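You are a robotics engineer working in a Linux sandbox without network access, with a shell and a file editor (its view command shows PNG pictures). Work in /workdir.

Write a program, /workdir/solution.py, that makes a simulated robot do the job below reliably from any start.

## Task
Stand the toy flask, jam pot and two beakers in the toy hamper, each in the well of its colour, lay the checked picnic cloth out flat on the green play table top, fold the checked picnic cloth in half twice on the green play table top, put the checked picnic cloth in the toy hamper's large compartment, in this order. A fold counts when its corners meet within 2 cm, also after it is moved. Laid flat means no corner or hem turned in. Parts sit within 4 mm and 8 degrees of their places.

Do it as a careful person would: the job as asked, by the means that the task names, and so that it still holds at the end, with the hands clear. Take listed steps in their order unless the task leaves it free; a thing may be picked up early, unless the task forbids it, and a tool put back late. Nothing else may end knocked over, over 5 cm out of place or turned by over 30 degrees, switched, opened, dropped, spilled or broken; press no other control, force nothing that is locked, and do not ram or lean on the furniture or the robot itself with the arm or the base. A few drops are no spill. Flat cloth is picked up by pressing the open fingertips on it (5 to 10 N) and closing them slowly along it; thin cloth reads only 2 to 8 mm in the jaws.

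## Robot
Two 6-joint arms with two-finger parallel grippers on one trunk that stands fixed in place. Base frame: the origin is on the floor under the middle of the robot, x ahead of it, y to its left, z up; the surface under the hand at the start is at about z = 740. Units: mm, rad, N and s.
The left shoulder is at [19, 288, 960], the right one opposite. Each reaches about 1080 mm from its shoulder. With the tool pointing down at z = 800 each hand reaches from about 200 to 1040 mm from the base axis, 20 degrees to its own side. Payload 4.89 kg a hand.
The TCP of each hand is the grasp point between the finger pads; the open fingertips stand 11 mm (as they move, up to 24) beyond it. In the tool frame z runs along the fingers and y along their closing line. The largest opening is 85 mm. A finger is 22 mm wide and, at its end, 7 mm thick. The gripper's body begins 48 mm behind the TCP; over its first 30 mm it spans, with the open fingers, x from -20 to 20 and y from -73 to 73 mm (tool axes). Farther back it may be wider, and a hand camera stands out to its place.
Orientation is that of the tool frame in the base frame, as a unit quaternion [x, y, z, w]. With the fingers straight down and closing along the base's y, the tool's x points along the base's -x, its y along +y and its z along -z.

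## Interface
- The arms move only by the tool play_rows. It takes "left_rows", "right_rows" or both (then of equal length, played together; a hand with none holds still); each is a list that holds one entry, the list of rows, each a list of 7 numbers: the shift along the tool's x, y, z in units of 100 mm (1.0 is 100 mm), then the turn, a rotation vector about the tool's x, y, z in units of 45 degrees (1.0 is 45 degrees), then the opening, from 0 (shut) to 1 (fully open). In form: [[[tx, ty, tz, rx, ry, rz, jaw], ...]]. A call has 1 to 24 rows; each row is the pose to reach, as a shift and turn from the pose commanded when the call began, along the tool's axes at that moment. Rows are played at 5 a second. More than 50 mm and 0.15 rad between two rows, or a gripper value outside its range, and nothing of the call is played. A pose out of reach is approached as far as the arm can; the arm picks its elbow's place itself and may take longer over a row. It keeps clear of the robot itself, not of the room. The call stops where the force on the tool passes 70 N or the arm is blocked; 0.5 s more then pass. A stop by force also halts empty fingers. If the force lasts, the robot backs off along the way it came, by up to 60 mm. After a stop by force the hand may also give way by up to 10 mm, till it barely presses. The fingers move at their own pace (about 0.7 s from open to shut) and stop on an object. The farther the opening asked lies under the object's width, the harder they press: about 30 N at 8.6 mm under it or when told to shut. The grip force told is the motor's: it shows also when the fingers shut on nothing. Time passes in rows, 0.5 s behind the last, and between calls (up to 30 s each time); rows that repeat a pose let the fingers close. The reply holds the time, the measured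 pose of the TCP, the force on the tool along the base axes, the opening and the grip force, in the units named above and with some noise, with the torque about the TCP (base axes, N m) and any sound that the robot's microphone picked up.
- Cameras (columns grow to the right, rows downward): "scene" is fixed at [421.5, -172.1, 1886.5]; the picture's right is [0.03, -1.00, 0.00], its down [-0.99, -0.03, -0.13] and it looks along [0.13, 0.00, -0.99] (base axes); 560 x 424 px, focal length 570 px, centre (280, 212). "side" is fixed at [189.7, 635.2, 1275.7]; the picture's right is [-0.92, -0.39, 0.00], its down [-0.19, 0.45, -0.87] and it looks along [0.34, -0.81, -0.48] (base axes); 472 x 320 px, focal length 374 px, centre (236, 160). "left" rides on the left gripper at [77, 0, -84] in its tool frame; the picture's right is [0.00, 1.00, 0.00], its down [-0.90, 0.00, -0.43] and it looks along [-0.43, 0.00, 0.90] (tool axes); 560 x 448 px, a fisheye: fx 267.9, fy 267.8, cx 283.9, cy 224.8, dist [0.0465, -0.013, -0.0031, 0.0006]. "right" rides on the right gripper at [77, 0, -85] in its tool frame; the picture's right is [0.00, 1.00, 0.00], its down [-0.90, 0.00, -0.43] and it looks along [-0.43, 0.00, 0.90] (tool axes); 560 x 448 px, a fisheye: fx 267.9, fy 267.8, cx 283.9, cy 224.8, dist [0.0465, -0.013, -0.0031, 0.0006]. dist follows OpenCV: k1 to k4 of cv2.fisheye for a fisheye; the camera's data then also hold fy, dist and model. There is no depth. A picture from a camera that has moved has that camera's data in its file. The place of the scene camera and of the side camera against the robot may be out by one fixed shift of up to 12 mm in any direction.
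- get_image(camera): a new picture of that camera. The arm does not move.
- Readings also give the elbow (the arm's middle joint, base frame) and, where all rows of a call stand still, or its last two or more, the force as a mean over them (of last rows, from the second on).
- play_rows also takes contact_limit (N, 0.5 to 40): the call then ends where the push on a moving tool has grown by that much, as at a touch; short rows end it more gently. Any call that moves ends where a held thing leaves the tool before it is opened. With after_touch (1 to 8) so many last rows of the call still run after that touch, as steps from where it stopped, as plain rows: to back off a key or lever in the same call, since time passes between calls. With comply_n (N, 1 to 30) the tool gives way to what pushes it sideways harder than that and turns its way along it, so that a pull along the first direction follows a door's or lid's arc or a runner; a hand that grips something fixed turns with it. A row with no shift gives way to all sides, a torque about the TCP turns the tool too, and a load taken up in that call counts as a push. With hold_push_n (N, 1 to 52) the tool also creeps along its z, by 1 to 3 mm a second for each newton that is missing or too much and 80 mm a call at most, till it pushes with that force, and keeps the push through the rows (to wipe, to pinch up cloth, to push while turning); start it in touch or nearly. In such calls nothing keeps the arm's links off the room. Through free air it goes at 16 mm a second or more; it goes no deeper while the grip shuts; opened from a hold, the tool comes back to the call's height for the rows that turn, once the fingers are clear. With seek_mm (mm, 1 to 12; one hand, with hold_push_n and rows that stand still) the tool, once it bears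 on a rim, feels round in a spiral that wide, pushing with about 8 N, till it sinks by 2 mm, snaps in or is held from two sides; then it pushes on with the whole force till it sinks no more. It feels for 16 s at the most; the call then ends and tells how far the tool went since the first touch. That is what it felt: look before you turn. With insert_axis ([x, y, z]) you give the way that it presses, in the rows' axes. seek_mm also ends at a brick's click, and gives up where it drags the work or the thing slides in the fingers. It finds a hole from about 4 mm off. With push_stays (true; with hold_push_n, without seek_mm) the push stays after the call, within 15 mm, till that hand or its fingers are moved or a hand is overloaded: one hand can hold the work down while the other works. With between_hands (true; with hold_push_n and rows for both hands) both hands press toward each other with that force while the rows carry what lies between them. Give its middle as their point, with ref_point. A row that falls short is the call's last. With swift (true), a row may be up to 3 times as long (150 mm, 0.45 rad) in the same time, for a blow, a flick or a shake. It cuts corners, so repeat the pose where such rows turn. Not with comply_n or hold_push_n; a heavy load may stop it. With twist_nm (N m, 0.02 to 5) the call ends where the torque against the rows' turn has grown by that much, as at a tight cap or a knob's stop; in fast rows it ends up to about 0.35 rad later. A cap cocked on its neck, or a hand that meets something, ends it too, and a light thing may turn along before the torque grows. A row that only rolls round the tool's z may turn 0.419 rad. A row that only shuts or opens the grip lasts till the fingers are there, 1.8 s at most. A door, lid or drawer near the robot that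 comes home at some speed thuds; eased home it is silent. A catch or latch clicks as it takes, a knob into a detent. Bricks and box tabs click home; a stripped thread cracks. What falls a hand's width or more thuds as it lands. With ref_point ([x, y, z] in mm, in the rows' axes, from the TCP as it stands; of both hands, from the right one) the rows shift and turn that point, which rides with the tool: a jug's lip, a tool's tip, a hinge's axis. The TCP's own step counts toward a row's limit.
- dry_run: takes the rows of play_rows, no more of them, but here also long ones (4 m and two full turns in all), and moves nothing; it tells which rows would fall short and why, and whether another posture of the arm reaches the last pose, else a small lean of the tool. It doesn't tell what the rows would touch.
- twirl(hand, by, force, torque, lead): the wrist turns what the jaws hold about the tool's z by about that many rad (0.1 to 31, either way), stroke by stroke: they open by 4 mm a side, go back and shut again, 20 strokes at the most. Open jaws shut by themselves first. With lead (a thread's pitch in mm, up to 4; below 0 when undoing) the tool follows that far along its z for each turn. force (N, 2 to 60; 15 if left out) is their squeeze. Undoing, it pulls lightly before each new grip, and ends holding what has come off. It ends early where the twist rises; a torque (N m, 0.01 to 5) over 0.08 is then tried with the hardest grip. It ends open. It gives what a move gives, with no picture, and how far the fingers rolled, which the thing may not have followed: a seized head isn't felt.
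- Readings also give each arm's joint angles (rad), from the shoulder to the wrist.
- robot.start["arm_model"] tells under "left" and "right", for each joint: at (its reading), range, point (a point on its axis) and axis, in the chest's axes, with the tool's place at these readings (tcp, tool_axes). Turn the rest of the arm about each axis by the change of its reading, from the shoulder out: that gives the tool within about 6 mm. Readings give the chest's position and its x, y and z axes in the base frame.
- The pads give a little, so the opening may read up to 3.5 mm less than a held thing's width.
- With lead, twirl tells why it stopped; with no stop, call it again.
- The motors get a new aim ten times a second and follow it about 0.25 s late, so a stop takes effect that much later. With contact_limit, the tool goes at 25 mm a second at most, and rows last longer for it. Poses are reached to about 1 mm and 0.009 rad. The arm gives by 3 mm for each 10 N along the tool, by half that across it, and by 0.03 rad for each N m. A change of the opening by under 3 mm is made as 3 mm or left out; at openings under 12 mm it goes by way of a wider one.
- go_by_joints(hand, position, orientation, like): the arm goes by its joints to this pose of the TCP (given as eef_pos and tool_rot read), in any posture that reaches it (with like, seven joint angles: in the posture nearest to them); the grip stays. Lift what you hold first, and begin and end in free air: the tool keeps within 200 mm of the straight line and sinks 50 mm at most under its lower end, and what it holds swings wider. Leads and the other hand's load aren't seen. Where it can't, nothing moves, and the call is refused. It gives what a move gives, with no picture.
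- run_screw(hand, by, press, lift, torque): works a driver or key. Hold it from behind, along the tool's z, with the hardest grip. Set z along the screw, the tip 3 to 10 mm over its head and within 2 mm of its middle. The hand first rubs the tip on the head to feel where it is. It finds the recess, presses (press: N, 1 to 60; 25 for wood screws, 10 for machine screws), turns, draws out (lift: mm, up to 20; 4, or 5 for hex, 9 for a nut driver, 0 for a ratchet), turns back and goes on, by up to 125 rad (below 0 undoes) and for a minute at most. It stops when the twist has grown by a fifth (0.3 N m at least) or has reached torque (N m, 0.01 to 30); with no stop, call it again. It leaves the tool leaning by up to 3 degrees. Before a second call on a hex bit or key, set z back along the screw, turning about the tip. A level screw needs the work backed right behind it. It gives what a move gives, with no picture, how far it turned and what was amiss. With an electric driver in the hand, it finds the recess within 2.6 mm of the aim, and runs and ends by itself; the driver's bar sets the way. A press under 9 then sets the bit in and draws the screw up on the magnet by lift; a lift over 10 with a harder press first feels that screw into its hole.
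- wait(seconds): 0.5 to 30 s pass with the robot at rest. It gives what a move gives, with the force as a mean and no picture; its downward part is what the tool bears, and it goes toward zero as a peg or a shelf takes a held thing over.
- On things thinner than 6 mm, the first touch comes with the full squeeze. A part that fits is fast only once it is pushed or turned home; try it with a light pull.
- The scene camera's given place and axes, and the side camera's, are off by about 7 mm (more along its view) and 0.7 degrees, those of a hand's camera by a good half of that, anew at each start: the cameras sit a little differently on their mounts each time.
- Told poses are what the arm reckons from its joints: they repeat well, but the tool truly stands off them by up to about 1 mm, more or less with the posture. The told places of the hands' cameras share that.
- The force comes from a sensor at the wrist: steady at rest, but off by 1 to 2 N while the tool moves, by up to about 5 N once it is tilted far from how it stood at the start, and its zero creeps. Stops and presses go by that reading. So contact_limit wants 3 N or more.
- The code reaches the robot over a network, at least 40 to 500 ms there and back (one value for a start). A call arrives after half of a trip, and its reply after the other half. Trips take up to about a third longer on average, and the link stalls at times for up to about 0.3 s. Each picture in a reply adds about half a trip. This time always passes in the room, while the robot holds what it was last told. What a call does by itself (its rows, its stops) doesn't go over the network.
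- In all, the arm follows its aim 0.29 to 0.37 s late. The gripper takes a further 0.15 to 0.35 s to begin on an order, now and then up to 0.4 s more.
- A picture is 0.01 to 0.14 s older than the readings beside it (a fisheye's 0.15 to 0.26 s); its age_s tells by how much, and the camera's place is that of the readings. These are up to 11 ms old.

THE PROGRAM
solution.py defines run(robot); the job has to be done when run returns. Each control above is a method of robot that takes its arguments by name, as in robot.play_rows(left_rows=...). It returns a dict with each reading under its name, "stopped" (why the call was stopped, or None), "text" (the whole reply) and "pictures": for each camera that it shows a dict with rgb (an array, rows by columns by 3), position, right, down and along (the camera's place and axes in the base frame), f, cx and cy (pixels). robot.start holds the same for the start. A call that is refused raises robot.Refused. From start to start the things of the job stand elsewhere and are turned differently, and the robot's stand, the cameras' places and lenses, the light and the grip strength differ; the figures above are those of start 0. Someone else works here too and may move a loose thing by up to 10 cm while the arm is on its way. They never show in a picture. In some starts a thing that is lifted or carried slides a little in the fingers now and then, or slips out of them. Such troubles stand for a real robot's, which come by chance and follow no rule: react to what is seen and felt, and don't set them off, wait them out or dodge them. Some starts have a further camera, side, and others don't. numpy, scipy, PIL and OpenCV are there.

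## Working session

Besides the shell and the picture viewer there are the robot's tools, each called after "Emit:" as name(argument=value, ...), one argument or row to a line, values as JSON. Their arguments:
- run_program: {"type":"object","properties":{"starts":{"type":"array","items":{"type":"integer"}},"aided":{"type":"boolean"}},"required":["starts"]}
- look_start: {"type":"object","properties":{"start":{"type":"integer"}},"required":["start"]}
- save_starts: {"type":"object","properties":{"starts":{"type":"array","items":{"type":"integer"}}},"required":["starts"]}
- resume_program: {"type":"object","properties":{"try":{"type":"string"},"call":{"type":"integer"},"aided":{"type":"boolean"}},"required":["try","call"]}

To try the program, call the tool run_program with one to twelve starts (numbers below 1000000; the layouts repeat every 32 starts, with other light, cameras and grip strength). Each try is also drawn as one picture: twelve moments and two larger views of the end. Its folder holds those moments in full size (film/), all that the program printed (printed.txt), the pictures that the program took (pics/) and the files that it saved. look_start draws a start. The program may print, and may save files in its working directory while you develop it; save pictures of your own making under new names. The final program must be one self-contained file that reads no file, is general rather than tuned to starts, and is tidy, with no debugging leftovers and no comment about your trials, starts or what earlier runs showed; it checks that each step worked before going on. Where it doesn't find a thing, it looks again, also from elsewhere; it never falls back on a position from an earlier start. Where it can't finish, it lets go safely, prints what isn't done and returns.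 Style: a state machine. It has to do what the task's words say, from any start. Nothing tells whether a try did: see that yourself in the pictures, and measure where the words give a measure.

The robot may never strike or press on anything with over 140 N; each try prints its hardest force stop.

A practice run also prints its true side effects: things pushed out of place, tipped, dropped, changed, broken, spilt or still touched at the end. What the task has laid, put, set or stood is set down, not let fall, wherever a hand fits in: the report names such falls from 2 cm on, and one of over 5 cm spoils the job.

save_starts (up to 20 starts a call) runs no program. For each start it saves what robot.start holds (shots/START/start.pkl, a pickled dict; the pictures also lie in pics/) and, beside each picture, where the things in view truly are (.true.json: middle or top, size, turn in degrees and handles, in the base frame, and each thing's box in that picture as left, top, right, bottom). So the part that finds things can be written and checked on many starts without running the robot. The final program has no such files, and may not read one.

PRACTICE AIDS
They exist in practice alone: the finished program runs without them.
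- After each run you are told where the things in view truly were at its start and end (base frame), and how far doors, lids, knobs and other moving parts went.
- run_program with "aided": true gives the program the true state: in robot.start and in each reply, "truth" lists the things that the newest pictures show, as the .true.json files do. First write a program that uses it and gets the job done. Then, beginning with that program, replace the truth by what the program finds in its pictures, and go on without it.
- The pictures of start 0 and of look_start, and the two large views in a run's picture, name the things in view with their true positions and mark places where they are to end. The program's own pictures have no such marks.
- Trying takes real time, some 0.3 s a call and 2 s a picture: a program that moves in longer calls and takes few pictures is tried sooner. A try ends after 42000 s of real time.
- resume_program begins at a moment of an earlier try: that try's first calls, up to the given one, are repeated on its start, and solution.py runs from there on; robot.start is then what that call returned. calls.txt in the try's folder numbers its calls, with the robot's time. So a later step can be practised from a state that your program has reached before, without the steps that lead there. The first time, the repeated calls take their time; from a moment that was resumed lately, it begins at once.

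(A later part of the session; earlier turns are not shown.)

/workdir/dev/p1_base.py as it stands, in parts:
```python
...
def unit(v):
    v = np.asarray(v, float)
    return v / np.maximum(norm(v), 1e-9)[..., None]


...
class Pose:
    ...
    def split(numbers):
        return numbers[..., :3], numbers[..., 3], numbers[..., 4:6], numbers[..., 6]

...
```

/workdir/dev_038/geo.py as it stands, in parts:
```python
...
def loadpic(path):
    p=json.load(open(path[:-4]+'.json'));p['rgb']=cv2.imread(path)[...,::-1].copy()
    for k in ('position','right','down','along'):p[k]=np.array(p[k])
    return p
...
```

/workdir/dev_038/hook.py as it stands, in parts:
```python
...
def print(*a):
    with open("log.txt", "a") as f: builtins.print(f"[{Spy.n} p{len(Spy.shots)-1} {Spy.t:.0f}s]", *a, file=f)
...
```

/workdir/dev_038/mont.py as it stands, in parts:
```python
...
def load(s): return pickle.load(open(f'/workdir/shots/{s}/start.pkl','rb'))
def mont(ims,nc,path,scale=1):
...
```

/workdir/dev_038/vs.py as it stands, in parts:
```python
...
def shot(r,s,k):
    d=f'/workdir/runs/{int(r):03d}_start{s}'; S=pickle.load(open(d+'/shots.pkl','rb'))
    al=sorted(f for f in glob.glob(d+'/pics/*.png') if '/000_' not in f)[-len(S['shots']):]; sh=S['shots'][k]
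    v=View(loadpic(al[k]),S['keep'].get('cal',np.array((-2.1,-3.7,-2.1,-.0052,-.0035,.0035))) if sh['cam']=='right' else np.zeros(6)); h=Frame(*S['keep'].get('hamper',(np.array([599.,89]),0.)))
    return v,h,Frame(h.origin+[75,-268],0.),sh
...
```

```bash
cd /workdir/dev; cat lz.py; ls /workdir/runs | tail -3; ls /workdir/runs/*039* 2>/dev/null | head -20
```

```text
# very compact cloth log: python3 lz.py run starts...
import sys,re
for s in sys.argv[2:]:
    print('\n---',s,end='')
    for l in open(f'/workdir/runs/{sys.argv[1]}_start{s}/log.txt'):
        m=re.match(r'\[(\d+) p(-?\d+) (\d+)s\] +(.*)',l)
        if not m: continue
        n,p,t,r=m.groups(); w=r.split()
        if not w: continue
        C=re.findall(r'(-?\d+),(-?\d+),(-?\d+)',r)
        if w[0]=='SEE':
            k=re.search(r'open (\S+) top (\S+)',r); sd=re.search(r'\[(.*)\] unev (\S+)',r)
            o=(k[1][1:]+'^'+k[2]) if k else re.search(r'share (\S+)|$',r)[1] or '-'
            if sd and 'share' in r and float(re.search(r'share (\S+)',r)[1])>.84: o+=' %d u%.0f'%(min(map(float,sd[1].split())),float(sd[2]))+(' z%d'%max(int(c[2]) for c in C) if C else '')
            print(f' >p{p} {o}',end='')
        elif w[0]=='CHOSE':
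            k=re.search(r'\[(.*)\] d (\d+) merit \S+ cost (\S+) swing \S+ lead (\S+) out \[(.*?)\]',r)
            print(f'\n{t}s LAY',''.join(x+'/'+y+' ' for x,y in re.findall(r"\('?(.)'?, \d+, ([\d.]+)\)",k[1])),f'c{k[3]} @{k[4]} o[{k[5]}]',end='')
        elif w[0]=='pinched': print(' w'+'/'.join(re.findall(r"\('.', ([\d.]+),",r)),end='')
        elif w[0]=='stretched': print(' str'+w[2]+('' if w[1]=='True' else '!'),end='')
        elif w[0]=='pulled': print(' P'+''.join(re.findall(r"[\d\-?]",r.split(']')[0]))+('E' if r.split(']')[1].split()[2]!='0' else '')+(':'+r.split(']')[1].split()[1] if r.split(']')[1].split()[1]!='16' else ''),end='')
        elif w[0]=='plan': print(f'\n{t}s FOLD1 c{w[2]} @{w[6]}',end='')
        elif w[0] in('under','shut','down','up'): print(('\n   ' if w[0]=='under' else ' |'),w[0],'p'+p,re.sub(r' open \S+ top ',' ^',r[len(w[0]):]).replace('[50.4, 50.4]','').strip(),end='')
        elif w[0]=='SPREAD': print(' S'+w[1]+('' if w[2]=='True' else 'x'),end='')
        elif w[0]=='slide': print(' sl',end='')
        elif w[0]=='While': print(' !!',r.split(': ',1)[1][:70].strip(),end='')
        elif w[0] in('END','CRASH','Not'): print('\n'+t+'s',r.strip()[:150],end='')
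print()
039_start52
039_start53
039_start56
/workdir/runs/039_start34:
calls.txt
film
film.png
log.txt
pics
printed.txt
shots.pkl
solution.py

/workdir/runs/039_start36:
calls.txt
film
film.png
log.txt
pics
printed.txt
shots.pkl
solution.py
```

```bash
cd /workdir/dev; sed -n 1,307p p1_base.py
```

```text
"""Packs the toy hamper: four toys into their wells, then the picnic cloth, laid flat and folded twice.

The cloth is always handled in one way: a ridge is pinched up, lifted till the cloth hangs, and drawn down a
slope so that the cloth settles behind it. Held at two neighbouring corners it comes down flat; held on its
middle line it comes down folded in half.

Lengths are in mm and angles in rad. Hands are aimed by their tip, the point between the ends of the shut fingers.
"""
from collections import Counter, namedtuple
from contextlib import suppress
from enum import Enum
from functools import cached_property
from itertools import combinations, islice, permutations, product

import cv2
import numpy as np
from scipy.ndimage import gaussian_filter1d
from scipy.optimize import least_squares
from scipy.spatial.transform import Rotation

LEFT, RIGHT = HANDS = ("left", "right")
SIDE = {LEFT: 1.0, RIGHT: -1.0}
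UP = np.array([0.0, 0.0, 1.0])
LEVEL_AXES = np.eye(3)[:2]

# The robot
TIP = 24.0
FULL_OPENING = 85.0
FINGER_HALF_WIDTH = 11.0
ARM_GIVE = 0.33
ARM_BASE = {LEFT: np.array([60.0, 420.0, 960.0]), RIGHT: np.array([60.0, -420.0, 960.0])}
UPPER_ARM, FOREARM, WRIST_LINK, WRIST_OFFSET, WRIST_TO_TIP = 425.0, 392.0, 100.0, 134.0, 266.0
SHORTEST_STRETCH, LONGEST_STRETCH = 200.0, 810.0
WIDEST_ROLL = 2.9
CHEST_HALF = np.array([160.0, 520.0])
CAMERA_MOUNT = np.array([77.0, 0.0, -84.0 - TIP])

# The table, which stands in a corner of the room
TABLE_Z = 740.0
TABLE_HALF = np.array([250.0, 410.0])
GAP_TO_BACK_WALL, GAP_TO_SIDE_WALL, GAP_TO_SILL, SILL_Z = 5.0, 25.0, -15.0, 855.0
TRAVEL_Z = TABLE_Z + 105

# The hamper, in its own frame
HAMPER_HALF = np.array([130.0, 100.0])
HAMPER_FLOOR_Z, WELL_RIM_Z, HAMPER_RIM_Z = TABLE_Z + 4, TABLE_Z + 18, TABLE_Z + 30
WELL_ROW_X, WELL_RADIUS = -97.0, 18.5
COMPARTMENT, COMPARTMENT_HALF = np.array([31.0, 0.0]), np.array([94.0, 96.0])
HAMPER_WALLS = [((x, 0), (2, 100)) for x in (-128, -65, 128)] + [((0, y), (130, 2)) for y in (-98, 98)]

# The cloth
CLOTH_SIDE, CHECK_PERIOD = 290.0, 19.7
FOLD_PINCH, CORNER_PINCH, CORNER_INSET = 34.0, 46.0, 35.0
OVERHANG, GRIP_OFF_EDGE, SIDE_LEAN = 18.5, 13.0, 0.8


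class Trouble(Exception):
    """A step did not go as planned; the state machine looks again and goes on from what it sees."""


# ---------------------------------------------------------------------------------------- geometry

def norm(v):
    return np.sqrt(np.sum(np.square(v), axis=-1))


def unit(v):
    v = np.asarray(v, float)
    return v / np.maximum(norm(v), 1e-9)[..., None]


def at(point, z):
    """The point, or the points, put at height z."""
    x, y = np.moveaxis(np.asarray(point, float)[..., :2], -1, 0)
    return np.stack(np.broadcast_arrays(x, y, z), axis=-1)


def heading(angle):
    return np.stack([np.cos(angle), np.sin(angle)], axis=-1)


def bearing(v):
    return np.arctan2(v[..., 1], v[..., 0])


def left_of(v):
    return np.stack([-v[..., 1], v[..., 0]], axis=-1)


def wrap(angle):
    return (angle + np.pi) % (2 * np.pi) - np.pi


def ramp(value, low, high):
    return np.clip((value - low) / (high - low), 0.0, 1.0)


def turn(vector):
    """The matrix, or the matrices, of the rotation vector."""
    vector = np.array(vector, float)
    return Rotation.from_rotvec(vector.reshape(-1, 3)).as_matrix().reshape(vector.shape + (3,))


def spaced(polygon, spacing, measured=None):
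    """Points at even steps round the polygon; the steps may be measured on another picture of it."""
    measured = polygon if measured is None else measured
    lengths = np.concatenate([[0.0], np.cumsum(norm(np.roll(measured, -1, axis=0) - measured))])
    steps = np.arange(0.0, lengths[-1], spacing)
    return np.column_stack([np.interp(steps, lengths, [*column, column[0]]) for column in np.transpose(polygon)])


def side_middles(polygon):
    return (polygon + np.roll(polygon, -1, axis=0)) / 2


class Frame(namedtuple("Frame", "origin yaw")):
    """Level axes with x along the heading yaw and y to the left of it."""

    def world(self, local):
        local, ahead = np.asarray(local, float), heading(self.yaw)
        return self.origin + local[..., :1] * ahead + local[..., 1:2] * left_of(ahead)

    def local(self, world):
        offset, ahead = np.asarray(world, float)[..., :2] - self.origin, heading(self.yaw)
        return np.stack([offset @ ahead, offset @ left_of(ahead)], axis=-1)

    def beyond(self, half, world):
        """How far the points lie outside the rectangle of that half size; below zero inside it."""
        return np.max(np.abs(self.local(world)) - half, axis=-1)


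def rotated(v, angle):
    return Frame(np.zeros(2), angle).world(v)


# ---------------------------------------------------------------------------------------- the arms

class Pose:
    """A hand's pose and opening, or an array of them.

    With no lean the fingers point down and close across the heading yaw. The lean is a level vector: the way
    that the fingers are swung and the angle of that swing.
    """

    def __init__(self, tip, yaw, lean=(0.0, 0.0), opening=FULL_OPENING):
        columns = [*np.moveaxis(np.asarray(tip, float), -1, 0), yaw, *np.moveaxis(np.asarray(lean), -1, 0), opening]
        self.numbers = np.stack(np.broadcast_arrays(*columns), axis=-1)
        self.tip, self.yaw, self.lean, self.opening = self.split(self.numbers)

    @staticmethod
    def split(numbers):
        return numbers[..., :3], numbers[..., 3], numbers[..., 4:6], numbers[..., 6]

    def __getitem__(self, index):
        return Pose(*self.split(self.numbers[index]))

    def but(self, **changes):
        return Pose(**{"tip": self.tip, "yaw": self.yaw, "lean": self.lean, "opening": self.opening, **changes})

    def shifted(self, shift):
        return self.but(tip=self.tip + shift)

    @cached_property
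    def rot(self):
        ahead = heading(self.yaw)
        upright = np.stack([at(-ahead, 0.0), at(left_of(ahead), 0.0), at(0 * ahead, -1.0)], axis=-1)
        return turn(at(-left_of(self.lean), 0.0)) @ upright

    @property
    def lower_pad(self):
        return self.tip + self.rot @ (0.0, -np.sign(self.rot[2, 1]) * self.opening / 2, -12.0)


PARKED = {LEFT: Pose((500, 440, 980), -0.6), RIGHT: Pose((520, -370, 1000), 0.3)}


def shifted(station, shifts):
    return {hand: pose.shifted(shifts[hand]) for hand, pose in station.items()}


def path_through(poses, stations, step):
    """Row by row, the poses by hand that lead straight from each station to the next."""
    rows = {hand: [] for hand in poses}
    for station in stations:
        goals = {hand: station.get(hand, pose) for hand, pose in poses.items()}
        shift, swing, lean, _ = Pose.split(np.array([goals[hand].numbers - poses[hand].numbers for hand in poses]))
        count = int(np.ceil(max(1.0, *(norm(shift) / step), *((np.abs(swing) + norm(lean)) / 0.13))))
        for hand, goal in goals.items():
            rows[hand].append(np.linspace(poses[hand].but(opening=goal.opening).numbers, goal.numbers, count + 1)[1:])
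        poses = goals
    return {hand: Pose(*Pose.split(np.vstack(rows[hand]))) for hand in poses}


class Posture:
    """Where an arm's links are when its hand has a given pose, as a chain of balls."""

    # Finger balls: distance behind the tip, offset when shut, and offset for each mm of opening
    FINGERS = ((14, 3, 0.5), (58, 22, 0.35), (87, 42, 0.12))
    RADII = np.array([13, 13, 18, 18, 23, 23, 24, 25, 40, 42, 46, 52, 50, 52, 50, 56, 48, 46, 50, 66,
                      100, 80, 80, 75, 105], float)
    FINGERTIPS, HAND, HAND_AND_WRIST = 4, 11, 16

    def __init__(self, hand, pose):
        base, tip = ARM_BASE[hand], pose.tip
        across, closing, along = np.moveaxis(pose.rot, -1, 0)
        centre = tip - WRIST_TO_TIP * along
        distance = np.maximum(norm((centre - base)[..., :2]), WRIST_OFFSET + 1)
        angle = bearing(centre - base) + SIDE[hand] * np.arcsin(WRIST_OFFSET / distance)
        out, inward = at(heading(angle), 0.0), at(-SIDE[hand] * left_of(heading(angle)), 0.0)

        def raised(line):
            return unit(UP * np.sum(line * out, axis=-1, keepdims=True) - out * line[..., 2:])

        link = raised(along)
        second = centre - WRIST_LINK * link
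        first = second - WRIST_OFFSET * inward
        stretch, line = norm(first - base), unit(first - base)
        reach = np.minimum((UPPER_ARM ** 2 - FOREARM ** 2 + stretch ** 2) / (2 * stretch), UPPER_ARM)[..., None]
        elbow = base + reach * line + np.sqrt(UPPER_ARM ** 2 - reach ** 2) * raised(line)
        roll = np.arctan2(np.sum(link * closing, axis=-1), -np.sum(link * across, axis=-1))
        roll = angle - pose.yaw + wrap(roll - angle + pose.yaw)
        self.slack = np.min([stretch - SHORTEST_STRETCH, LONGEST_STRETCH - stretch, 100 * (WIDEST_ROLL - np.abs(roll)),
                             300 * (0.92 - np.abs(np.sum(along * inward, axis=-1)))], axis=0)
        self.balls = np.stack([
            *(tip - back * along + way * (shut + gain * pose.opening[..., None]) * closing
              for back, shut, gain in self.FINGERS for way in (1, -1)),
            tip + pose.rot @ CAMERA_MOUNT, tip + 50 * across - 138 * along,
            *(tip - back * along for back in (112, 160, 210)),
            centre, (centre + second) / 2, second, (first + second) / 2, first,
            *(first + (elbow - first) * part for part in (0.25, 0.5, 0.75, 1.0)),
            *(elbow + WRIST_OFFSET * inward + (base - elbow) * part for part in (0.0, 0.25, 0.5, 0.75, 1.0)),
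        ], axis=-2)


def gap_between(balls, others):
    """The room between two arms."""
    distances = norm(balls[..., :, None, :] - others[..., None, :, :])
    return np.min(distances - Posture.RADII[:, None] - Posture.RADII, axis=(-2, -1))


class Arms:
    """The robot's controls in terms of poses in the base frame."""

    ROWS_IN_A_CALL = 24

    def __init__(self, robot):
        self.robot = robot
        self.readings = dict(robot.start)
        self.asked = {hand: min(self.width(hand), FULL_OPENING) for hand in HANDS}
        self.mount_error = np.zeros(6)

    def rot(self, hand):
        return Rotation.from_quat(self.readings[hand + "_tool_rot"]).as_matrix()

    def tcp(self, hand):
        return np.array(self.readings[hand + "_eef_pos"], float)

    def width(self, hand):
        return float(self.readings[hand + "_width"])

    def pose(self, hand):
        rot, joints = self.rot(hand), self.readings[hand + "_joint angles"]
        lean = unit(rot[:2, 2]) * np.arccos(np.clip(-rot[2, 2], -1, 1))
        yaw, rough_yaw = bearing(-turn(at(left_of(lean), 0.0)) @ rot[:, 0]), SIDE[hand] * (joints[-1] - joints[0])
        return Pose(self.tcp(hand) + TIP * rot[:, 2], rough_yaw + wrap(yaw - rough_yaw), lean, self.asked[hand])

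    def poses(self, hands=HANDS):
        return {hand: self.pose(hand) for hand in hands}

    def look(self, camera=RIGHT):
        picture = self.robot.get_image(camera=camera)["pictures"][camera]
        return View(picture, self.mount_error if camera == RIGHT else np.zeros(6))

    def move(self, *stations, step=42.0, hold=0, **options):
        """Goes through the stations, each a Pose by hand, and stays for so many rows; tells of a touch."""
        poses = self.poses([hand for hand in HANDS if any(hand in station for station in stations)])
        path = path_through(poses, [*stations, *[{}] * hold], step)
        for first in range(0, len(next(iter(path.values())).tip), self.ROWS_IN_A_CALL):
            if first and "hold_push_n" in options:
                path = {hand: rows.shifted((self.pose(hand).tip - rows.tip[first - 1]) * UP) for hand, rows in path.items()}
            if self.play({hand: rows[first:first + self.ROWS_IN_A_CALL] for hand, rows in path.items()}, options):
                return True
        return False

    def play(self, path, options):
        try:
            reply = self.robot.play_rows(**{hand + "_rows": [self.rows(hand, path[hand])] for hand in path}, **options)
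        except self.robot.Refused as refusal:
            raise Trouble(f"a move was refused: {refusal}") from refusal
        self.readings.update(reply)
        self.asked.update({hand: float(rows.opening[-1]) for hand, rows in path.items()})
        why = reply["stopped"]
        if why and "contact_limit" in options and "as was asked" in why:
            return True
        if why:
            raise Trouble(why)
        for hand, rows in path.items():
            off = norm(self.pose(hand).tip - rows.tip[-1]) + 150 * np.linalg.norm(self.rot(hand) - rows.rot[-1])
            if off > 14 and "hold_push_n" not in options:
                raise Trouble(f"the {hand} hand fell short of its pose")
        return False

    def rows(self, hand, poses):
        rot = self.rot(hand)
        shifts = (poses.tip - TIP * poses.rot[..., 2] - self.tcp(hand)) @ rot
        turns = Rotation.from_matrix(rot.T @ poses.rot).as_rotvec()
        return np.column_stack([shifts / 100, turns / (np.pi / 4), poses.opening / FULL_OPENING]).round(5).tolist()
```

```bash
cd /workdir/dev; python3 lz.py 039 47 | cut -c1-200 | tail -12; grep -E "p6[0-8] " /workdir/runs/039_start47/log.txt | cut -c1-260 | head -30; cat vs.py; cat pp.py
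```

```text
--- 47 >p25 .3^65
93s LAY -/0.9  c1.0 @119 o[-47] w3.3 >p29 .34^45
148s LAY -/0.9  c0.9 @105 o[-41] w3.0 >p33 .34^36
202s LAY -/0.6  c0.9 @105 o[-45] w3.7 >p37 .31^32
255s LAY -/1.0  c0.9 @105 o[-42] w1.9 >p41 .36^33
307s LAY 3/1.0 -/0.0  c3.5 @0 o[-77, 54] w2.2/2.2 str176 !! there is no room to lay the cloth >p45 .27^48
356s LAY 3/0.7  c1.0 @105 o[-46] w3.0 >p49 .35^42
408s LAY -/0.7 -/0.0  c2.4 @-179 o[87, -85] w6.3/4.1 str187 >p54 .63^30
462s LAY 2/0.8  c0.8 @105 o[37] w1.9 >p58 .49^37
518s LAY 1/0.6  c0.9 @105 o[-39] w2.2 >p62 .49^32
571s LAY 1/0.1 -/0.0  c3.5 @-179 o[60, -91] w1.9/2.2 str238 >p67 .44^-691 >p68 .44^-691 >p69 .44^-691 >p70 .44^-691 >p71 .44^-691 !! the cloth is not in sight >p72 .44^-691 >p73 .44^-691 >p74 .44^-691
723s Not done: lay the cloth out flat; fold the cloth in half; fold the cloth in half again; put the cloth in the hamper.
[222 p60 545s]   shaken 862,-349,160 856,-315,369 913,-312,169 773,-348,52 open 0.15 top 395
[227 p61 559s]   laid 813,-375,1 724,-147,2 770,-255,1 853,-467,4 open 0.46 top 32
[229 p61 563s] opened [(-1.3, 3.2)]
[233 p62 571s] SEE 813,-375,1 749,-109,3 770,-255,1 853,-467,4 open 0.49 top 32 share 0.51 True [365. 160. 365. 160.] unev 64.4
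[233 p62 571s] == LAY_FLAT
[233 p62 571s] CHOSE [(1, 86, 0.1), ('-', 139, 0.0)] d 297 merit 0.9 cost 3.5 swing 0.0 lead -179 out [60, -91] of [(1, 0.1), (3, 1.0)]
[236 p62 584s] pinched [4.4, 2.2] [('r', 1.9, 3.9, 0.0), ('l', 2.2, 1.9, 0.0)]
[238 p63 587s]   unshaken 810,-247,107 744,-146,275 718,-331,174 791,-420,214 open 0.32 top 316
[243 p64 601s]   shaken 809,-248,107 743,-146,275 725,-330,173 790,-417,213 open 0.31 top 317
[246 p64 607s] stretched True 238 336 [2.2, 1.9]
[247 p65 607s]   taut 1033,-221,151 985,-133,273 975,-332,157 1047,-416,221 open 0.29 top 323
[252 p66 616s]   laid 943,-206,1 722,-127,1 803,-321,1 821,-459,4 open 0.6 top 33
[254 p66 621s] opened [(-1.4, 3.2), (-0.6, 4.3)]
[257 p67 627s] SEE 673,-296,-703 722,-155,-739 537,-293,-731 734,-459,-737 open 0.44 top -691
[259 p68 629s] SEE 673,-296,-703 722,-155,-739 537,-293,-731 734,-459,-737 open 0.44 top -691
# survey pictures with perception overlay: python3 vs.py ncols scale half run:start:idx,...
import sys,os; os.system('rm -f /workdir/dev/m.png')
from vc import *
def shot(r,s,k):
    d=f'/workdir/runs/{int(r):03d}_start{s}'; S=pickle.load(open(d+'/shots.pkl','rb'))
    al=sorted(f for f in glob.glob(d+'/pics/*.png') if '/000_' not in f)[-len(S['shots']):]; sh=S['shots'][k]
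    v=View(loadpic(al[k]),S['keep'].get('cal',np.array((-2.1,-3.7,-2.1,-.0052,-.0035,.0035))) if sh['cam']=='right' else np.zeros(6)); h=Frame(*S['keep'].get('hamper',(np.array([599.,89]),0.)))
    return v,h,Frame(h.origin+[75,-268],0.),sh
def tcl(sh):
    t=[t for t in sh['truth'] or [] if t['name']=='checked picnic cloth']; return t[0] if t else {}
if __name__=='__main__':
    ims=[]
    for a in sys.argv[4:]:
        r,s,ks=a.split(':')
        for k in ks.split(','):
            v,h,table,sh=shot(r,s,int(k)); c=Cloth(v,table,h); t=tcl(sh)
            ims.append(draw(v,table,c,int(sys.argv[3]),t.get('own_corners'),f"{s}:p{k} {t.get('lies_open','')} a{c.share:.2f}"))
    mont(ims,int(sys.argv[1]),'/workdir/dev/m.png',float(sys.argv[2]))
# raw pictures: python3 pp.py ncols scale run:start:idx,..
import sys; A=sys.argv[1:]; sys.argv=sys.argv[:1]
from vs import *
ims=[]
for a in A[2:]:
    r,s,ks=a.split(':')
    for k in ks.split(','):
        v,h,table,sh=shot(r,s,int(k)); im=np.clip(v.rgb,0,255).astype(np.uint8).copy(); im=cv2.resize(im,(560,448)) if im.shape[1]!=560 or im.shape[0]!=448 else im; t=tcl(sh)
        for p in t.get('own_corners',[]): cv2.circle(im,tuple(int(x) for x in v.project(p)*[560/v.rgb.shape[1],448/v.rgb.shape[0]]),4,(0,0,255),1)
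        cv2.putText(im,f'{s}:p{k}',(3,18),0,.7,(255,255,0),2); ims.append(im)
mont(ims,int(A[0]),'/workdir/dev/m.png',float(A[1]))
```

```bash
cd /workdir/dev; python3 pp.py 4 0.7 39:47:62,65,66,67; python3 -c "
import pickle,numpy as np
S=pickle.load(open('/workdir/runs/039_start47/shots.pkl','rb'));print(S['keep']['hamper'])"; sed -n 250,258p /workdir/runs/039_start47/calls.txt | cut -c1-200
```

```text
(array([850.40527118,  33.53628768]), np.float64(0.0029581208250236005))
250 614.8 s play_rows
251 616.3 s play_rows
252 616.4 s get_image
253 618.1 s play_rows
254 620.8 s play_rows
255 622.3 s play_rows
256 627.0 s play_rows
257 627.1 s get_image
258 629.2 s play_rows
```

View /workdir/dev/m.png

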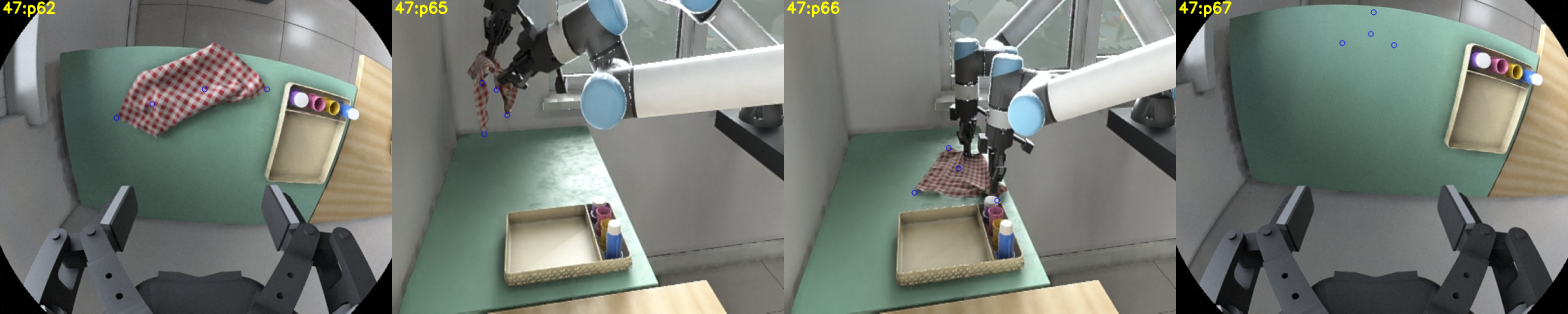

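```bash
cd /workdir/dev; python3 - <<'E'
import sys; sys.argv=sys.argv[:1]
from vs import *
ims=[]
for k,(x,y) in ((66,(240,170)),(65,(130,90))):
    v,h,t,sh=shot(39,'47',k); im=np.clip(v.rgb,0,255).astype(np.uint8)
    ims.append(cv2.resize(im[max(y-80,0):max(y-80,0)+160,x-100:x+100],None,fx=3,fy=3,interpolation=cv2.INTER_CUBIC))
mont(ims,2,'/workdir/dev/m.png',1.0)
E
ls /workdir/runs/039_start47/film; cat /workdir/runs/039_start47/printed.txt | tail -5 | cut -c1-300
```

```text
00_0s.png
01_28s.png
02_61s.png
03_85s.png
04_115s.png
05_154s.png
06_218s.png
07_276s.png
08_356s.png
09_441s.png
10_601s.png
11_723s.png
```

View /workdir/dev/m.png

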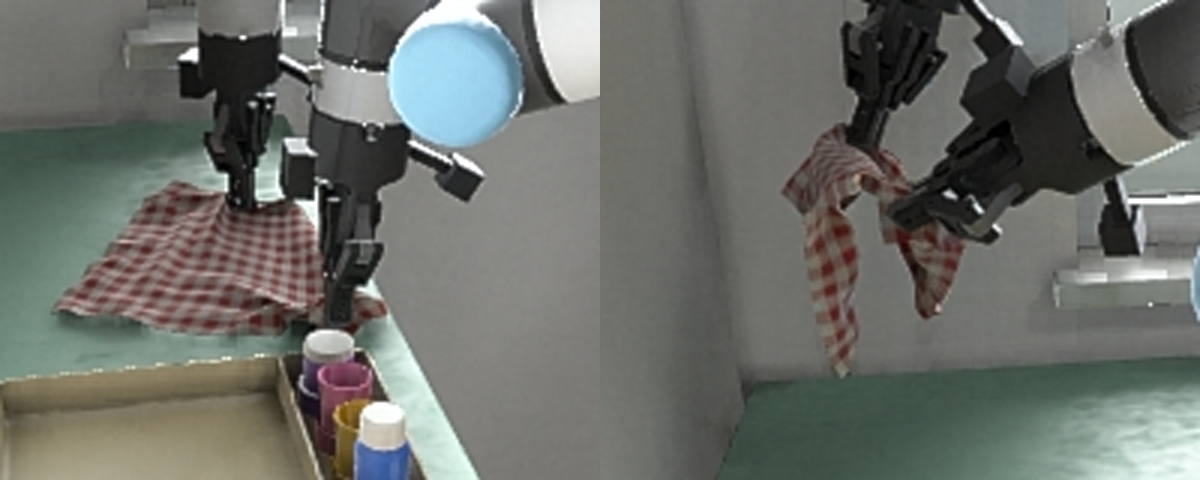

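```bash
cd /workdir/dev; python3 - <<'E'
import sys; sys.argv=sys.argv[:1]
from vs import *
for k in (62,67):
    v,h,t,sh=shot(39,'47',k); print(v.position)
E
cat f2.py; python3 f2.py 035 037 039 | cut -c1-170
```

```text
[ 732.53984091 -272.90671418 1179.20649592]
[ 784.4079313  -271.02774405 1172.37869043]
import sys,re,glob,numpy as np
for r in sys.argv[1:]:
  for f in sorted(glob.glob(f'/workdir/runs/{r}_start*/log.txt')):
    s=f.split('start')[1].split('/')[0]; st=None; rec={}
    for l in open(f):
        w=l.split('] ',1)[-1].split()
        C=np.array(re.findall(r'(-?\d+),(-?\d+),(-?\d+)',l),int)
        if not w: continue
        if w[0]=='==': st=w[1]
        if st=='FOLD_TWICE' and w[0]=='slid': rec['slid']=l.split('slid')[1].strip()
        if len(C)!=4: continue
        if w[0]=='SEE' and 'down' not in rec: rec['pre']=C
        if st=='FOLD_TWICE' and w[0] in('under','shut','up','down'): rec[w[0]]=C; rec[w[0]+'p']=l.split()[1]
        if st=='FOLD_TWICE' and w[0]=='up': rec['drawn']=w[1]
        if w[0]=='SEE' and 'down' in rec:
            o=np.argsort(rec['pre'][:,0]); n,fa=o[:2],o[2:]; F=lambda K:K[fa,:2].mean(0)
            rel=lambda K:' '.join('%3d,%3d,%2d'%(*(K[i,:2]-F(K)),K[i,2]) for i in n)
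            side='L' if rec['pre'][n,1].mean()>float(re.search(r'edge \[ *\S+ +(\S+?) *\]',''.join(x for x in open(f) if 'edge [' in x))[1]) else 'R'
            print(r,s,side,rec['downp'],'dr',rec['drawn'],'tug',(F(rec['up'])-F(rec['pre'])).round().astype(int),'len',rec['pre'][fa,0].mean()-rec['pre'][n,0],'| down',rel(rec['down']),'| after',rel(C),'far moved',(F(C)-F(rec['up'])).round().astype(int),re.search(r'top \d+',l)[0],'|',rec.get('slid','')[5:]); rec={}
035 0 L p56 dr 0 tug [-7  3] len [298. 297.] | down  -1, -5,15  -6,  1,22 | after   0, -3, 3   0,  3, 2 far moved [0 8] top 16 | [[-6.0, 3.0], [-3.0, 3.0]]
035 1 R p60 dr 0 tug [-15  10] len [295. 293.] | down   0, -4,22   1, -2,20 | after   9, -7, 2   5, -6, 5 far moved [  3 -10] top 20 | [[-21.0, 10.3], [-12.0, 10.7]]
035 14 R p53 dr 95 tug [-120    4] len [291. 288.] | down  -7,  6,17 -15,  3,19 | after   9,  9,19   7,  8, 6 far moved [8 0] top 19 | [[-119.0, 4.5], [-116.0, 4.4]]
035 3 R p54 dr 0 tug [-14  -8] len [297.5 293.5] | down   1,  4,17   3,  7,14 | after   7,  0, 1   6,  3, 5 far moved [1 0] top 18 | [[-7.5, -4.6], [-10.5, -4.4]]
035 5 R p50 dr 0 tug [-4 12] len [298. 294.] | down   1,  0,18   0,  3,15 | after   5, -4, 2  -1, -2, 4 far moved [  2 -12] top 15 | [[-16.4, 10.0], [-4.6, 11.0]]
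035 9 R p53 dr 0 tug [-4 -2] len [296. 290.] | down   2,  3,16  -2,  1,18 | after   3,  1, 3   2, -3, 2 far moved [0 0] top 15 | [[-0.0, -1.5], [-3.0, -1.5]]
037 1 R p57 dr 0 tug [2 0] len [291. 290.] | down  -7,  0,22  -4,  2,20 | after  -3,-11, 6  -6, -7, 8 far moved [1 0] top 13 | [[-4.4, 1.5], [4.4, 1.5]]
037 30 R p62 dr 0 tug [-1  0] len [291.5 287.5] | down  -5,  6,20  -4, 12,14 | after   2,  0,10  -1,  4,10 far moved [ 1 -6] top 13 | [[1.5, 6.0], [-1.5, 6.0]]
037 4 R p58 dr 0 tug [-3  0] len [295. 284.] | down  -3,  9, 9 -123,114,15 | after   2,  9, 8 -125,113,14 far moved [ 3 -1] top 29 | [[-0.1, 1.6], [-2.9, 1.4]]
037 9 R p72 dr 0 tug [-2  0] len [293.5 281.5] | down -90,126,16 -15,  3,23 | after -86,125,15  13,  6, 1 far moved [0 0] top 35 | [[0.0, 0.0], [0.0, 0.0]]
039 34 L p148 dr 0 tug [-6 -4] len [293.5 280.5] | down -14,  0,18 -25,  1,21 | after -15,  5, 6 -20,  8, 4 far moved [2 6] top 18 | [[-4.5, -1.5], [-4.5, -1.5]]
039 36 R p59 dr 50 tug [-78   2] len [289.5 289.5] | down -23, -5,26 -14, -1,20 | after -10,-15,12 -23, -5,24 far moved [7 0] top 24 | [[-78.5, 3.2], [-75.5, 3.2]]
039 36 R p123 dr 0 tug [-21   2] len [293. 289.] | down -11,  3,19 -11,  7,13 | after   1,  8,11  -5, 11,10 far moved [ 1 -2] top 29 | [[-18.0, 1.5], [-21.0, 1.5]]
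039 37 R p103 dr 0 tug [-4 -2] len [292.5 291.5] | down  -4, 18, 8 -12,  5,15 | after  -4, 17, 6  -3,  6,12 far moved [2 0] top 12 | [[5.9, -1.8], [-2.9, -1.2]]
039 38 R p67 dr 0 tug [-1  2] len [292. 290.] | down -22, -7,28 -13,  7,11 | after  -9,-19, 5 -13, -2,19 far moved [6 0] top 19 | [[-17.8, 4.2], [-0.2, 4.8]]
039 40 L p62 dr 0 tug [-13 -11] len [296.5 291.5] | down -14, 11,21 -18,  8,18 | after  -7, 10, 2 -14, 13, 3 far moved [2 0] top 19 | [[-12.0, -9.1], [-18.0, -8.9]]
039 52 R p133 dr 0 tug [-5 -2] len [292.5 292.5] | down  -1, 10,15 -115,113,16 | after   3, 17, 4 -115,113,17 far moved [3 0] top 24 | [[-3.0, 0.0], [-3.0, 0.0]]
039 53 L p60 dr 0 tug [-12 -14] len [295.5 290.5] | down -11,  2,24 -22,  5,27 | after  -7, -3, 6 -11, -2, 4 far moved [0 0] top 23 | [[-13.5, -12.1], [-19.5, -11.9]]
039 56 R p70 dr 0 tug [-14  12] len [293.5 293.5] | down -15,  1,19  -6,  7,13 | after  -2,  7, 7  -3,  9, 8 far moved [0 0] top 14 | [[-22.5, 13.4], [-13.5, 13.6]]
```

```bash
cd /workdir/dev; cat > f3.py <<'E'
# fold-2 error split: python3 f3.py runs
import sys,re; A=sys.argv[1:]; sys.argv=sys.argv[:1]
from vs import *
def tip(r,s,k):
    d=f'/workdir/runs/{int(r):03d}_start{s}'; S=pickle.load(open(d+'/shots.pkl','rb'))
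    al=sorted(f for f in glob.glob(d+'/pics/*.png') if '/000_' not in f)[-len(S['shots']):]; P=loadpic(al[k])
    ri,dn,a=(np.array(P[x],float) for x in('right','down','along')); X=-.9*dn-.43*a; Z=-.43*dn+.9*a
    return np.array(P['position'])-77*unit(X)+(84.5+24)*unit(Z)
for r in A:
  for f in sorted(glob.glob(f'/workdir/runs/{r}_start*/log.txt')):
    s=f.split('start')[1].split('/')[0]; st=None; rec={}
    for l in open(f):
        w=l.split('] ',1)[-1].split(); C=np.array(re.findall(r'(-?\d+),(-?\d+),(-?\d+)',l),int)
        if not w: continue
        if w[0]=='==': st=w[1]
        if st=='FOLD_TWICE' and w[0]=='felt': rec['felt']=rec.get('felt','')+' '+w[2][0]+w[6]
        if len(C)!=4: continue
        if w[0]=='SEE' and 'down' not in rec: rec['pre']=C
        if st=='FOLD_TWICE' and w[0] in('shut','down'):
            k=int(l.split()[1][1:]); rec[w[0]]=(C,np.array([tip(r,s,k-1),tip(r,s,k)]))
        if w[0]=='SEE' and 'down' in rec:
            o=np.argsort(rec['pre'][:,0]); n,fa=o[:2],o[2:]
            C1,T1=rec['shut']; C2,T2=rec['down']; h=int(abs(T1[:,1]-C1[n,1].mean()).argmin())
            print(r,s,'LR'[h],'felt',rec.get('felt'),'| beyond at shut',(T1[h,0]-C1[n,0]).round(),'at down',(C2[n,0]-T2[h,0]).round(),'tip-far',(T2[h,0]-C2[fa,0]).round(),'| spring',C[n,0]-C2[n,0],'end',(C[n,0]-C[fa,0].mean()).round()); rec={}
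E
python3 f3.py 035 037 039
```

```text
035 0 L felt None | beyond at shut [ 0. -2.] at down [ 2. -3.] tip-far [-3. -3.] | spring [0 5] end [-0. -0.]
035 1 R felt None | beyond at shut [ 0. -3.] at down [-4. -2.] tip-far [5. 2.] | spring [11  5] end [9. 5.]
035 14 R felt None | beyond at shut [-2. -6.] at down [-0. -8.] tip-far [-7. -8.] | spring [17 23] end [9. 7.]
035 3 R felt None | beyond at shut [1. 1.] at down [-2. -0.] tip-far [5. 2.] | spring [5 2] end [7. 6.]
035 5 R felt None | beyond at shut [ 3. -1.] at down [ 0. -1.] tip-far [1. 1.] | spring [6 1] end [ 5. -1.]
035 9 R felt None | beyond at shut [4. 2.] at down [ 3. -1.] tip-far [-1. -1.] | spring [2 5] end [4. 2.]
037 1 R felt  T-3.3 T-1.0 | beyond at shut [3. 1.] at down [-1.  2.] tip-far [-6. -6.] | spring [ 4 -2] end [-3. -6.]
037 30 R felt  T-2.4 T-0.6 | beyond at shut [ 1. -1.] at down [0. 1.] tip-far [-2. -9.] | spring [6 1] end [ 2. -2.]
037 4 R felt  T-4.3 T-2.4 | beyond at shut [  4. -12.] at down [   1. -119.] tip-far [  3. -12.] | spring [ 5 -2] end [   2. -125.]
037 9 R felt  T-4.5 T-1.4 | beyond at shut [ 8. -9.] at down [-76.  -1.] tip-far [-13. -15.] | spring [ 3 27] end [-86.  13.]
039 34 L felt  T-0.7 T-0.3 T-1.8 T-0.7 | beyond at shut [-1. -9.] at down [ -1. -12.] tip-far [-11. -16.] | spring [-1  5] end [-16. -20.]
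039 36 R felt  T-2.2 T-1.7 | beyond at shut [-8.  1.] at down [-4.  5.] tip-far [-17. -22.] | spring [13 -9] end [-10. -23.]
039 36 R felt  T-1.1 T-3.3 | beyond at shut [-1. -8.] at down [-5. -5.] tip-far [ -3. -10.] | spring [11  5] end [ 1. -5.]
039 37 R felt  T-3.7 T-3.7 | beyond at shut [-1. -1.] at down [ 4. -4.] tip-far [-8. -9.] | spring [0 9] end [-4. -4.]
039 38 R felt  T-3.6 T-2.9 | beyond at shut [-5. -2.] at down [-10.  -1.] tip-far [-11. -14.] | spring [12 -1] end [-10. -14.]
039 40 L felt  T-3.5 T-0.8 | beyond at shut [-4. -9.] at down [-2. -6.] tip-far [-11. -14.] | spring [7 4] end [ -8. -14.]
039 52 R felt  T-4.0 T1.0 | beyond at shut [5. 0.] at down [   4. -110.] tip-far [-3. -8.] | spring [5 0] end [   4. -116.]
039 53 L felt  T-4.2 T-2.8 | beyond at shut [-4. -8.] at down [  1. -10.] tip-far [-11. -14.] | spring [ 4 11] end [ -7. -11.]
039 56 R felt  T-1.3 T-2.8 | beyond at shut [-0. -0.] at down [-7.  2.] tip-far [-7. -9.] | spring [11  1] end [-2. -4.]
```

```bash
cd /workdir/dev; python3 lz.py 039 44 41 34 46 | cut -c1-175 | sed 's/ o\[[^]]*\]//; s/ w[0-9./]*//'
```

```text
--- 44 >p25 .23^58
93s LAY 3/0.8  c0.9 @119 >p29 .42^42
141s LAY 3/0.6 -/0.0  c2.7 @59 str198 >p34 .75^31 P--:40 >p35 .84^22 245 u41 z5
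224s LAY 0/1.0 3/1.0  c3.2 @-180 >p38 .85^26 247 u14 z11 P12 >p41 .87^18 253 u17 z10 P12 >p43 .86^18 251 u19 z10 P-3 >p45 .9^14 257 u8 z10
318s LAY 1/1.0 0/1.0  c4.9 @-180 >p49 .85^17 254 u15 z10 P-0 >p51 .87^16 259 u14 z9 P12 >p53 .88^15 264 u4 z9 P30 >p56 .89^15 266 u3 z9 P12 >p59 .88^15 266
454s LAY -/1.0 2/1.0  c2.3 @0 >p63 .87^15 259 u6 z8 P30 >p66 .89^15 264 u4 z8 P-0 >p69 .89^15 265 u4 z8 P12 >p72 .9^15 260 u4 z9 P12 >p75 .9^15 261 u4 z8
577s LAY 1/1.0 0/1.0  c3.2 @-180 >p79 .88^15 260 u6 z8 P30 >p82 .91^11 271 u6 z7 P12 >p85 .92^9 272 u4 z7 P30 >p88 .93^10 275 u5 z6 P12 >p91 .94^10 273 u4 
705s LAY 3/1.0 2/1.0  c3.4 @0 >p95 .89^13 260 u6 z7 P12 >p98 .93^13 267 u4 z7 P30 >p101 .94^11 278 u6 z6 P12 >p104 .93^11 275 u7 z6 P30 >p107 .93^12 275 u5
833s LAY 3/1.0 2/1.0  c2.8 @0 >p111 .89^17 266 u20 z6 P1- >p113 .92^16 263 u17 z6 P30 >p115 .91^16 277 u14 z7 P30 >p117 .91^14 277 u18 z7 P12 >p119 .9^14 2
980s LAY 1/1.0 0/1.0  c3.2 @-180 >p124 .89^14 268 u13 z8 P30 >p127 .91^10 268 u5 z7 P12 >p130 .91^10 269 u7 z8 P30 >p133 .92^11 273 u6 z6 P12 >p136 .92^11 
1098s LAY 3/1.0 2/1.0  c2.7 @0 >p140 .87^22 256 u10 z8
1153s Not done: lay the cloth out flat; fold the cloth in half; fold the cloth in half again; put the cloth in the hamper.
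--- 41 >p27 .25^58
94s LAY -/0.7  c0.7 @119 >p31 .38^31
148s LAY 1/1.0  c0.8 @119 >p35 .48^31
197s LAY 1/1.0 -/0.0  c2.9 @-90 str248 >p40 .71^24
260s LAY 1/1.0 2/1.0  c1.6 @-135 str184 >p43 .78^34 P-3 >p44 .8^31 P10:70 >p45 .83^31 262 u23 z9 P21 >p47 .84^31 259 u21 z9 P-3 >p49 .85^31 264 u24 z10 P10
410s LAY 1/1.0 2/0.8  c1.4 @-135 str185 >p57 .86^31 259 u25 z9 >p58 .86^31 259 u24 z9 P03 >p60 .87^29 270 u25 z9 P10:70 >p62 .87^29 265 u23 z9 P03 >p64 .88
559s LAY 1/1.0 2/1.0  c3.2 @-90 !! the cloth has slipped out of the jaws >p72 .21^43
607s LAY -/0.9  c0.5 @119 >p76 .33^38
651s LAY 1/1.0  c0.7 @119 >p80 .51^33
699s LAY 1/0.0 -/0.0  c1.7 @0 str244 >p85 .78^20
762s LAY 0/1.0 1/1.0  c2.3 @0 >p87 .85^27 253 u17 z8 P21 >p89 .92^15 270 u14 z8 P03 >p92 .96^10 287 u15 z9
836s LAY 1/1.0 2/1.0  c3.2 @-90 >p95 .95^13 285 u14 z8
878s LAY 0/1.0 1/1.0  c1.4 @0 str197 >p99 .95^11 286 u14 z8
923s LAY 1/1.0 2/1.0  c1.6 @-90 str185 >p103 .83^21 260 u19 z8 P03 >p105 .83^21 260 u16 z9 P-3 >p107 .84^22 260 u16 z9 P21 >p109 .84^27 259 u20 z9 P21 >p11
1071s LAY -/1.0 1/1.0  c0.9 @0 >p119 .87^18 244 u11 z10 P-3 >p122 .9^17 257 u12 z12 P-3 >p125 .91^17 257 u11 z12
1145s Not done: lay the cloth out flat; fold the cloth in half; fold the cloth in half again; put the cloth in the hamper.
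--- 34 >p25 .2^56
96s LAY 1/1.0  c0.5 @135 >p29 .6^31
144s LAY 1/0.2 -/0.0  c1.7 @0 str168 >p34 .82^22 238 u13 z22 P-- >p37 .89^20 245 u13 z4 P3- >p40 .9^20 248 u12 z7
249s LAY 0/1.0 1/1.0  c1.8 @0 >p44 .89^27 248 u10 z6 P3- >p47 .89^28 250 u8 z4 P3- >p50 .9^27 250 u7 z4
335s LAY 3/1.0 0/1.0  c0.5 @0 >p54 .94^15 280 u14 z1 P1- >p56 .95^14 281 u10 z1 P03 >p59 .95^14 284 u9 z1 P03 >p62 .95^14 285 u7 z1
428s LAY 0/1.0 1/1.0  c1.6 @0 >p66 .93^15 274 u7 z1 P03 >p69 .94^15 282 u7 z1 P03 >p72 .95^15 283 u8 z1 P21 >p75 .96^13 276 u7 z1
534s LAY 0/1.0 1/1.0  c0.4 @0 >p79 .92^14 258 u13 z1 P03 >p82 .96^14 279 u7 z1 P03 >p85 .96^15 276 u8 z1
624s LAY 3/1.0 0/1.0  c1.9 @0 >p89 .96^15 282 u7 z1 P03 >p92 .97^15 282 u7 z1 P03 >p95 .97^14 283 u7 z1
717s LAY 2/1.0 3/1.0  c0.5 @0 >p99 .94^25 279 u30 z1 P0- >p101 .95^16 272 u22 z1 P-2 >p103 .95^14 282 u30 z1 P-2 >p105 .95^13 279 u31 z1
831s LAY 1/1.0 2/1.0  c1.9 @0 >p108 .94^12 280 u9 z9 P10 >p111 .95^13 281 u10 z9 P32 >p114 .97^10 289 u7 z10
915s FOLD1 c0.3 @0 >p117 .5^14 sl >p120 .5^15 sl >p123 .5^15 >p124 .5^15
    under p128 610,-119,1 604,-124,1 310,-114,-1 323,-113,12 ^15 | shut p130 [0.0, 1.5] 591,-128,1 589,-133,1 311,-129,-25 301,-132,2 ^19 !! the jaws have missed a layer of th
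    under p143 606,-117,1 603,-122,1 311,-111,-5 324,-113,15 ^15 | shut p145 [1.5, 1.5] 599,-121,1 597,-126,1 310,-113,10 318,-110,12 ^15 | up p146 0 599,-121,1 597,-126,1 453
1156s Not done: lay the cloth out flat; fold the cloth in half; fold the cloth in half again; put the cloth in the hamper.
--- 46 >p25 .27^59
109s LAY 3/1.0  c1.3 @150 >p29 .42^37
162s LAY 1/1.0  c1.3 @149 >p33 .39^37
224s LAY 3/0.9  c1.5 @119 >p37 .46^31
281s LAY 1/1.0  c1.2 @149 >p41 .5^32
342s LAY 3/1.0  c1.4 @119 >p45 .5^32
399s LAY 1/1.0  c1.2 @149 >p49 .54^30
458s LAY 1/1.0 -/0.0  c3.8 @-180 str240 >p54 .77^22
520s LAY 1/1.0 2/1.0  c8.7 @59 >p56 .88^32 269 u24 z11 P10 >p58 .91^21 276 u33 z9
585s LAY 0/1.0 -/0.4  c4.1 @-180 str226 >p62 .93^16 259 u9 z12 P-2E >p65 .95^14 283 u13 z11 P21 >p68 .96^9 262 u9 z8 P-2E >p71 .98^19 290 u7 z19
713s FOLD1 c2.3 @0 >p74 .51^22
753s LAY 0/1.0 1/0.0  c3.5 @-180 str218 >p80 .47^23
817s LAY -/1.0 -/1.0  c9.7 @45 >p84 .54^18
873s LAY 2/1.0  c1.0 @150 >p89 .45^31
922s LAY 0/0.0 -/0.0  c5.1 @-180 str223 !! there is no room to lay the cloth >p93 .39^29
985s LAY 2/1.0  c1.0 @119 >p97 .47^31
1036s LAY 2/0.5 -/0.0  c4.3 @-180 w2.8 str164 >p102 .49^34
1117s Not done: lay the cloth out flat; fold the cloth in half; fold the cloth in half again; put the cloth in the hamper.
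```

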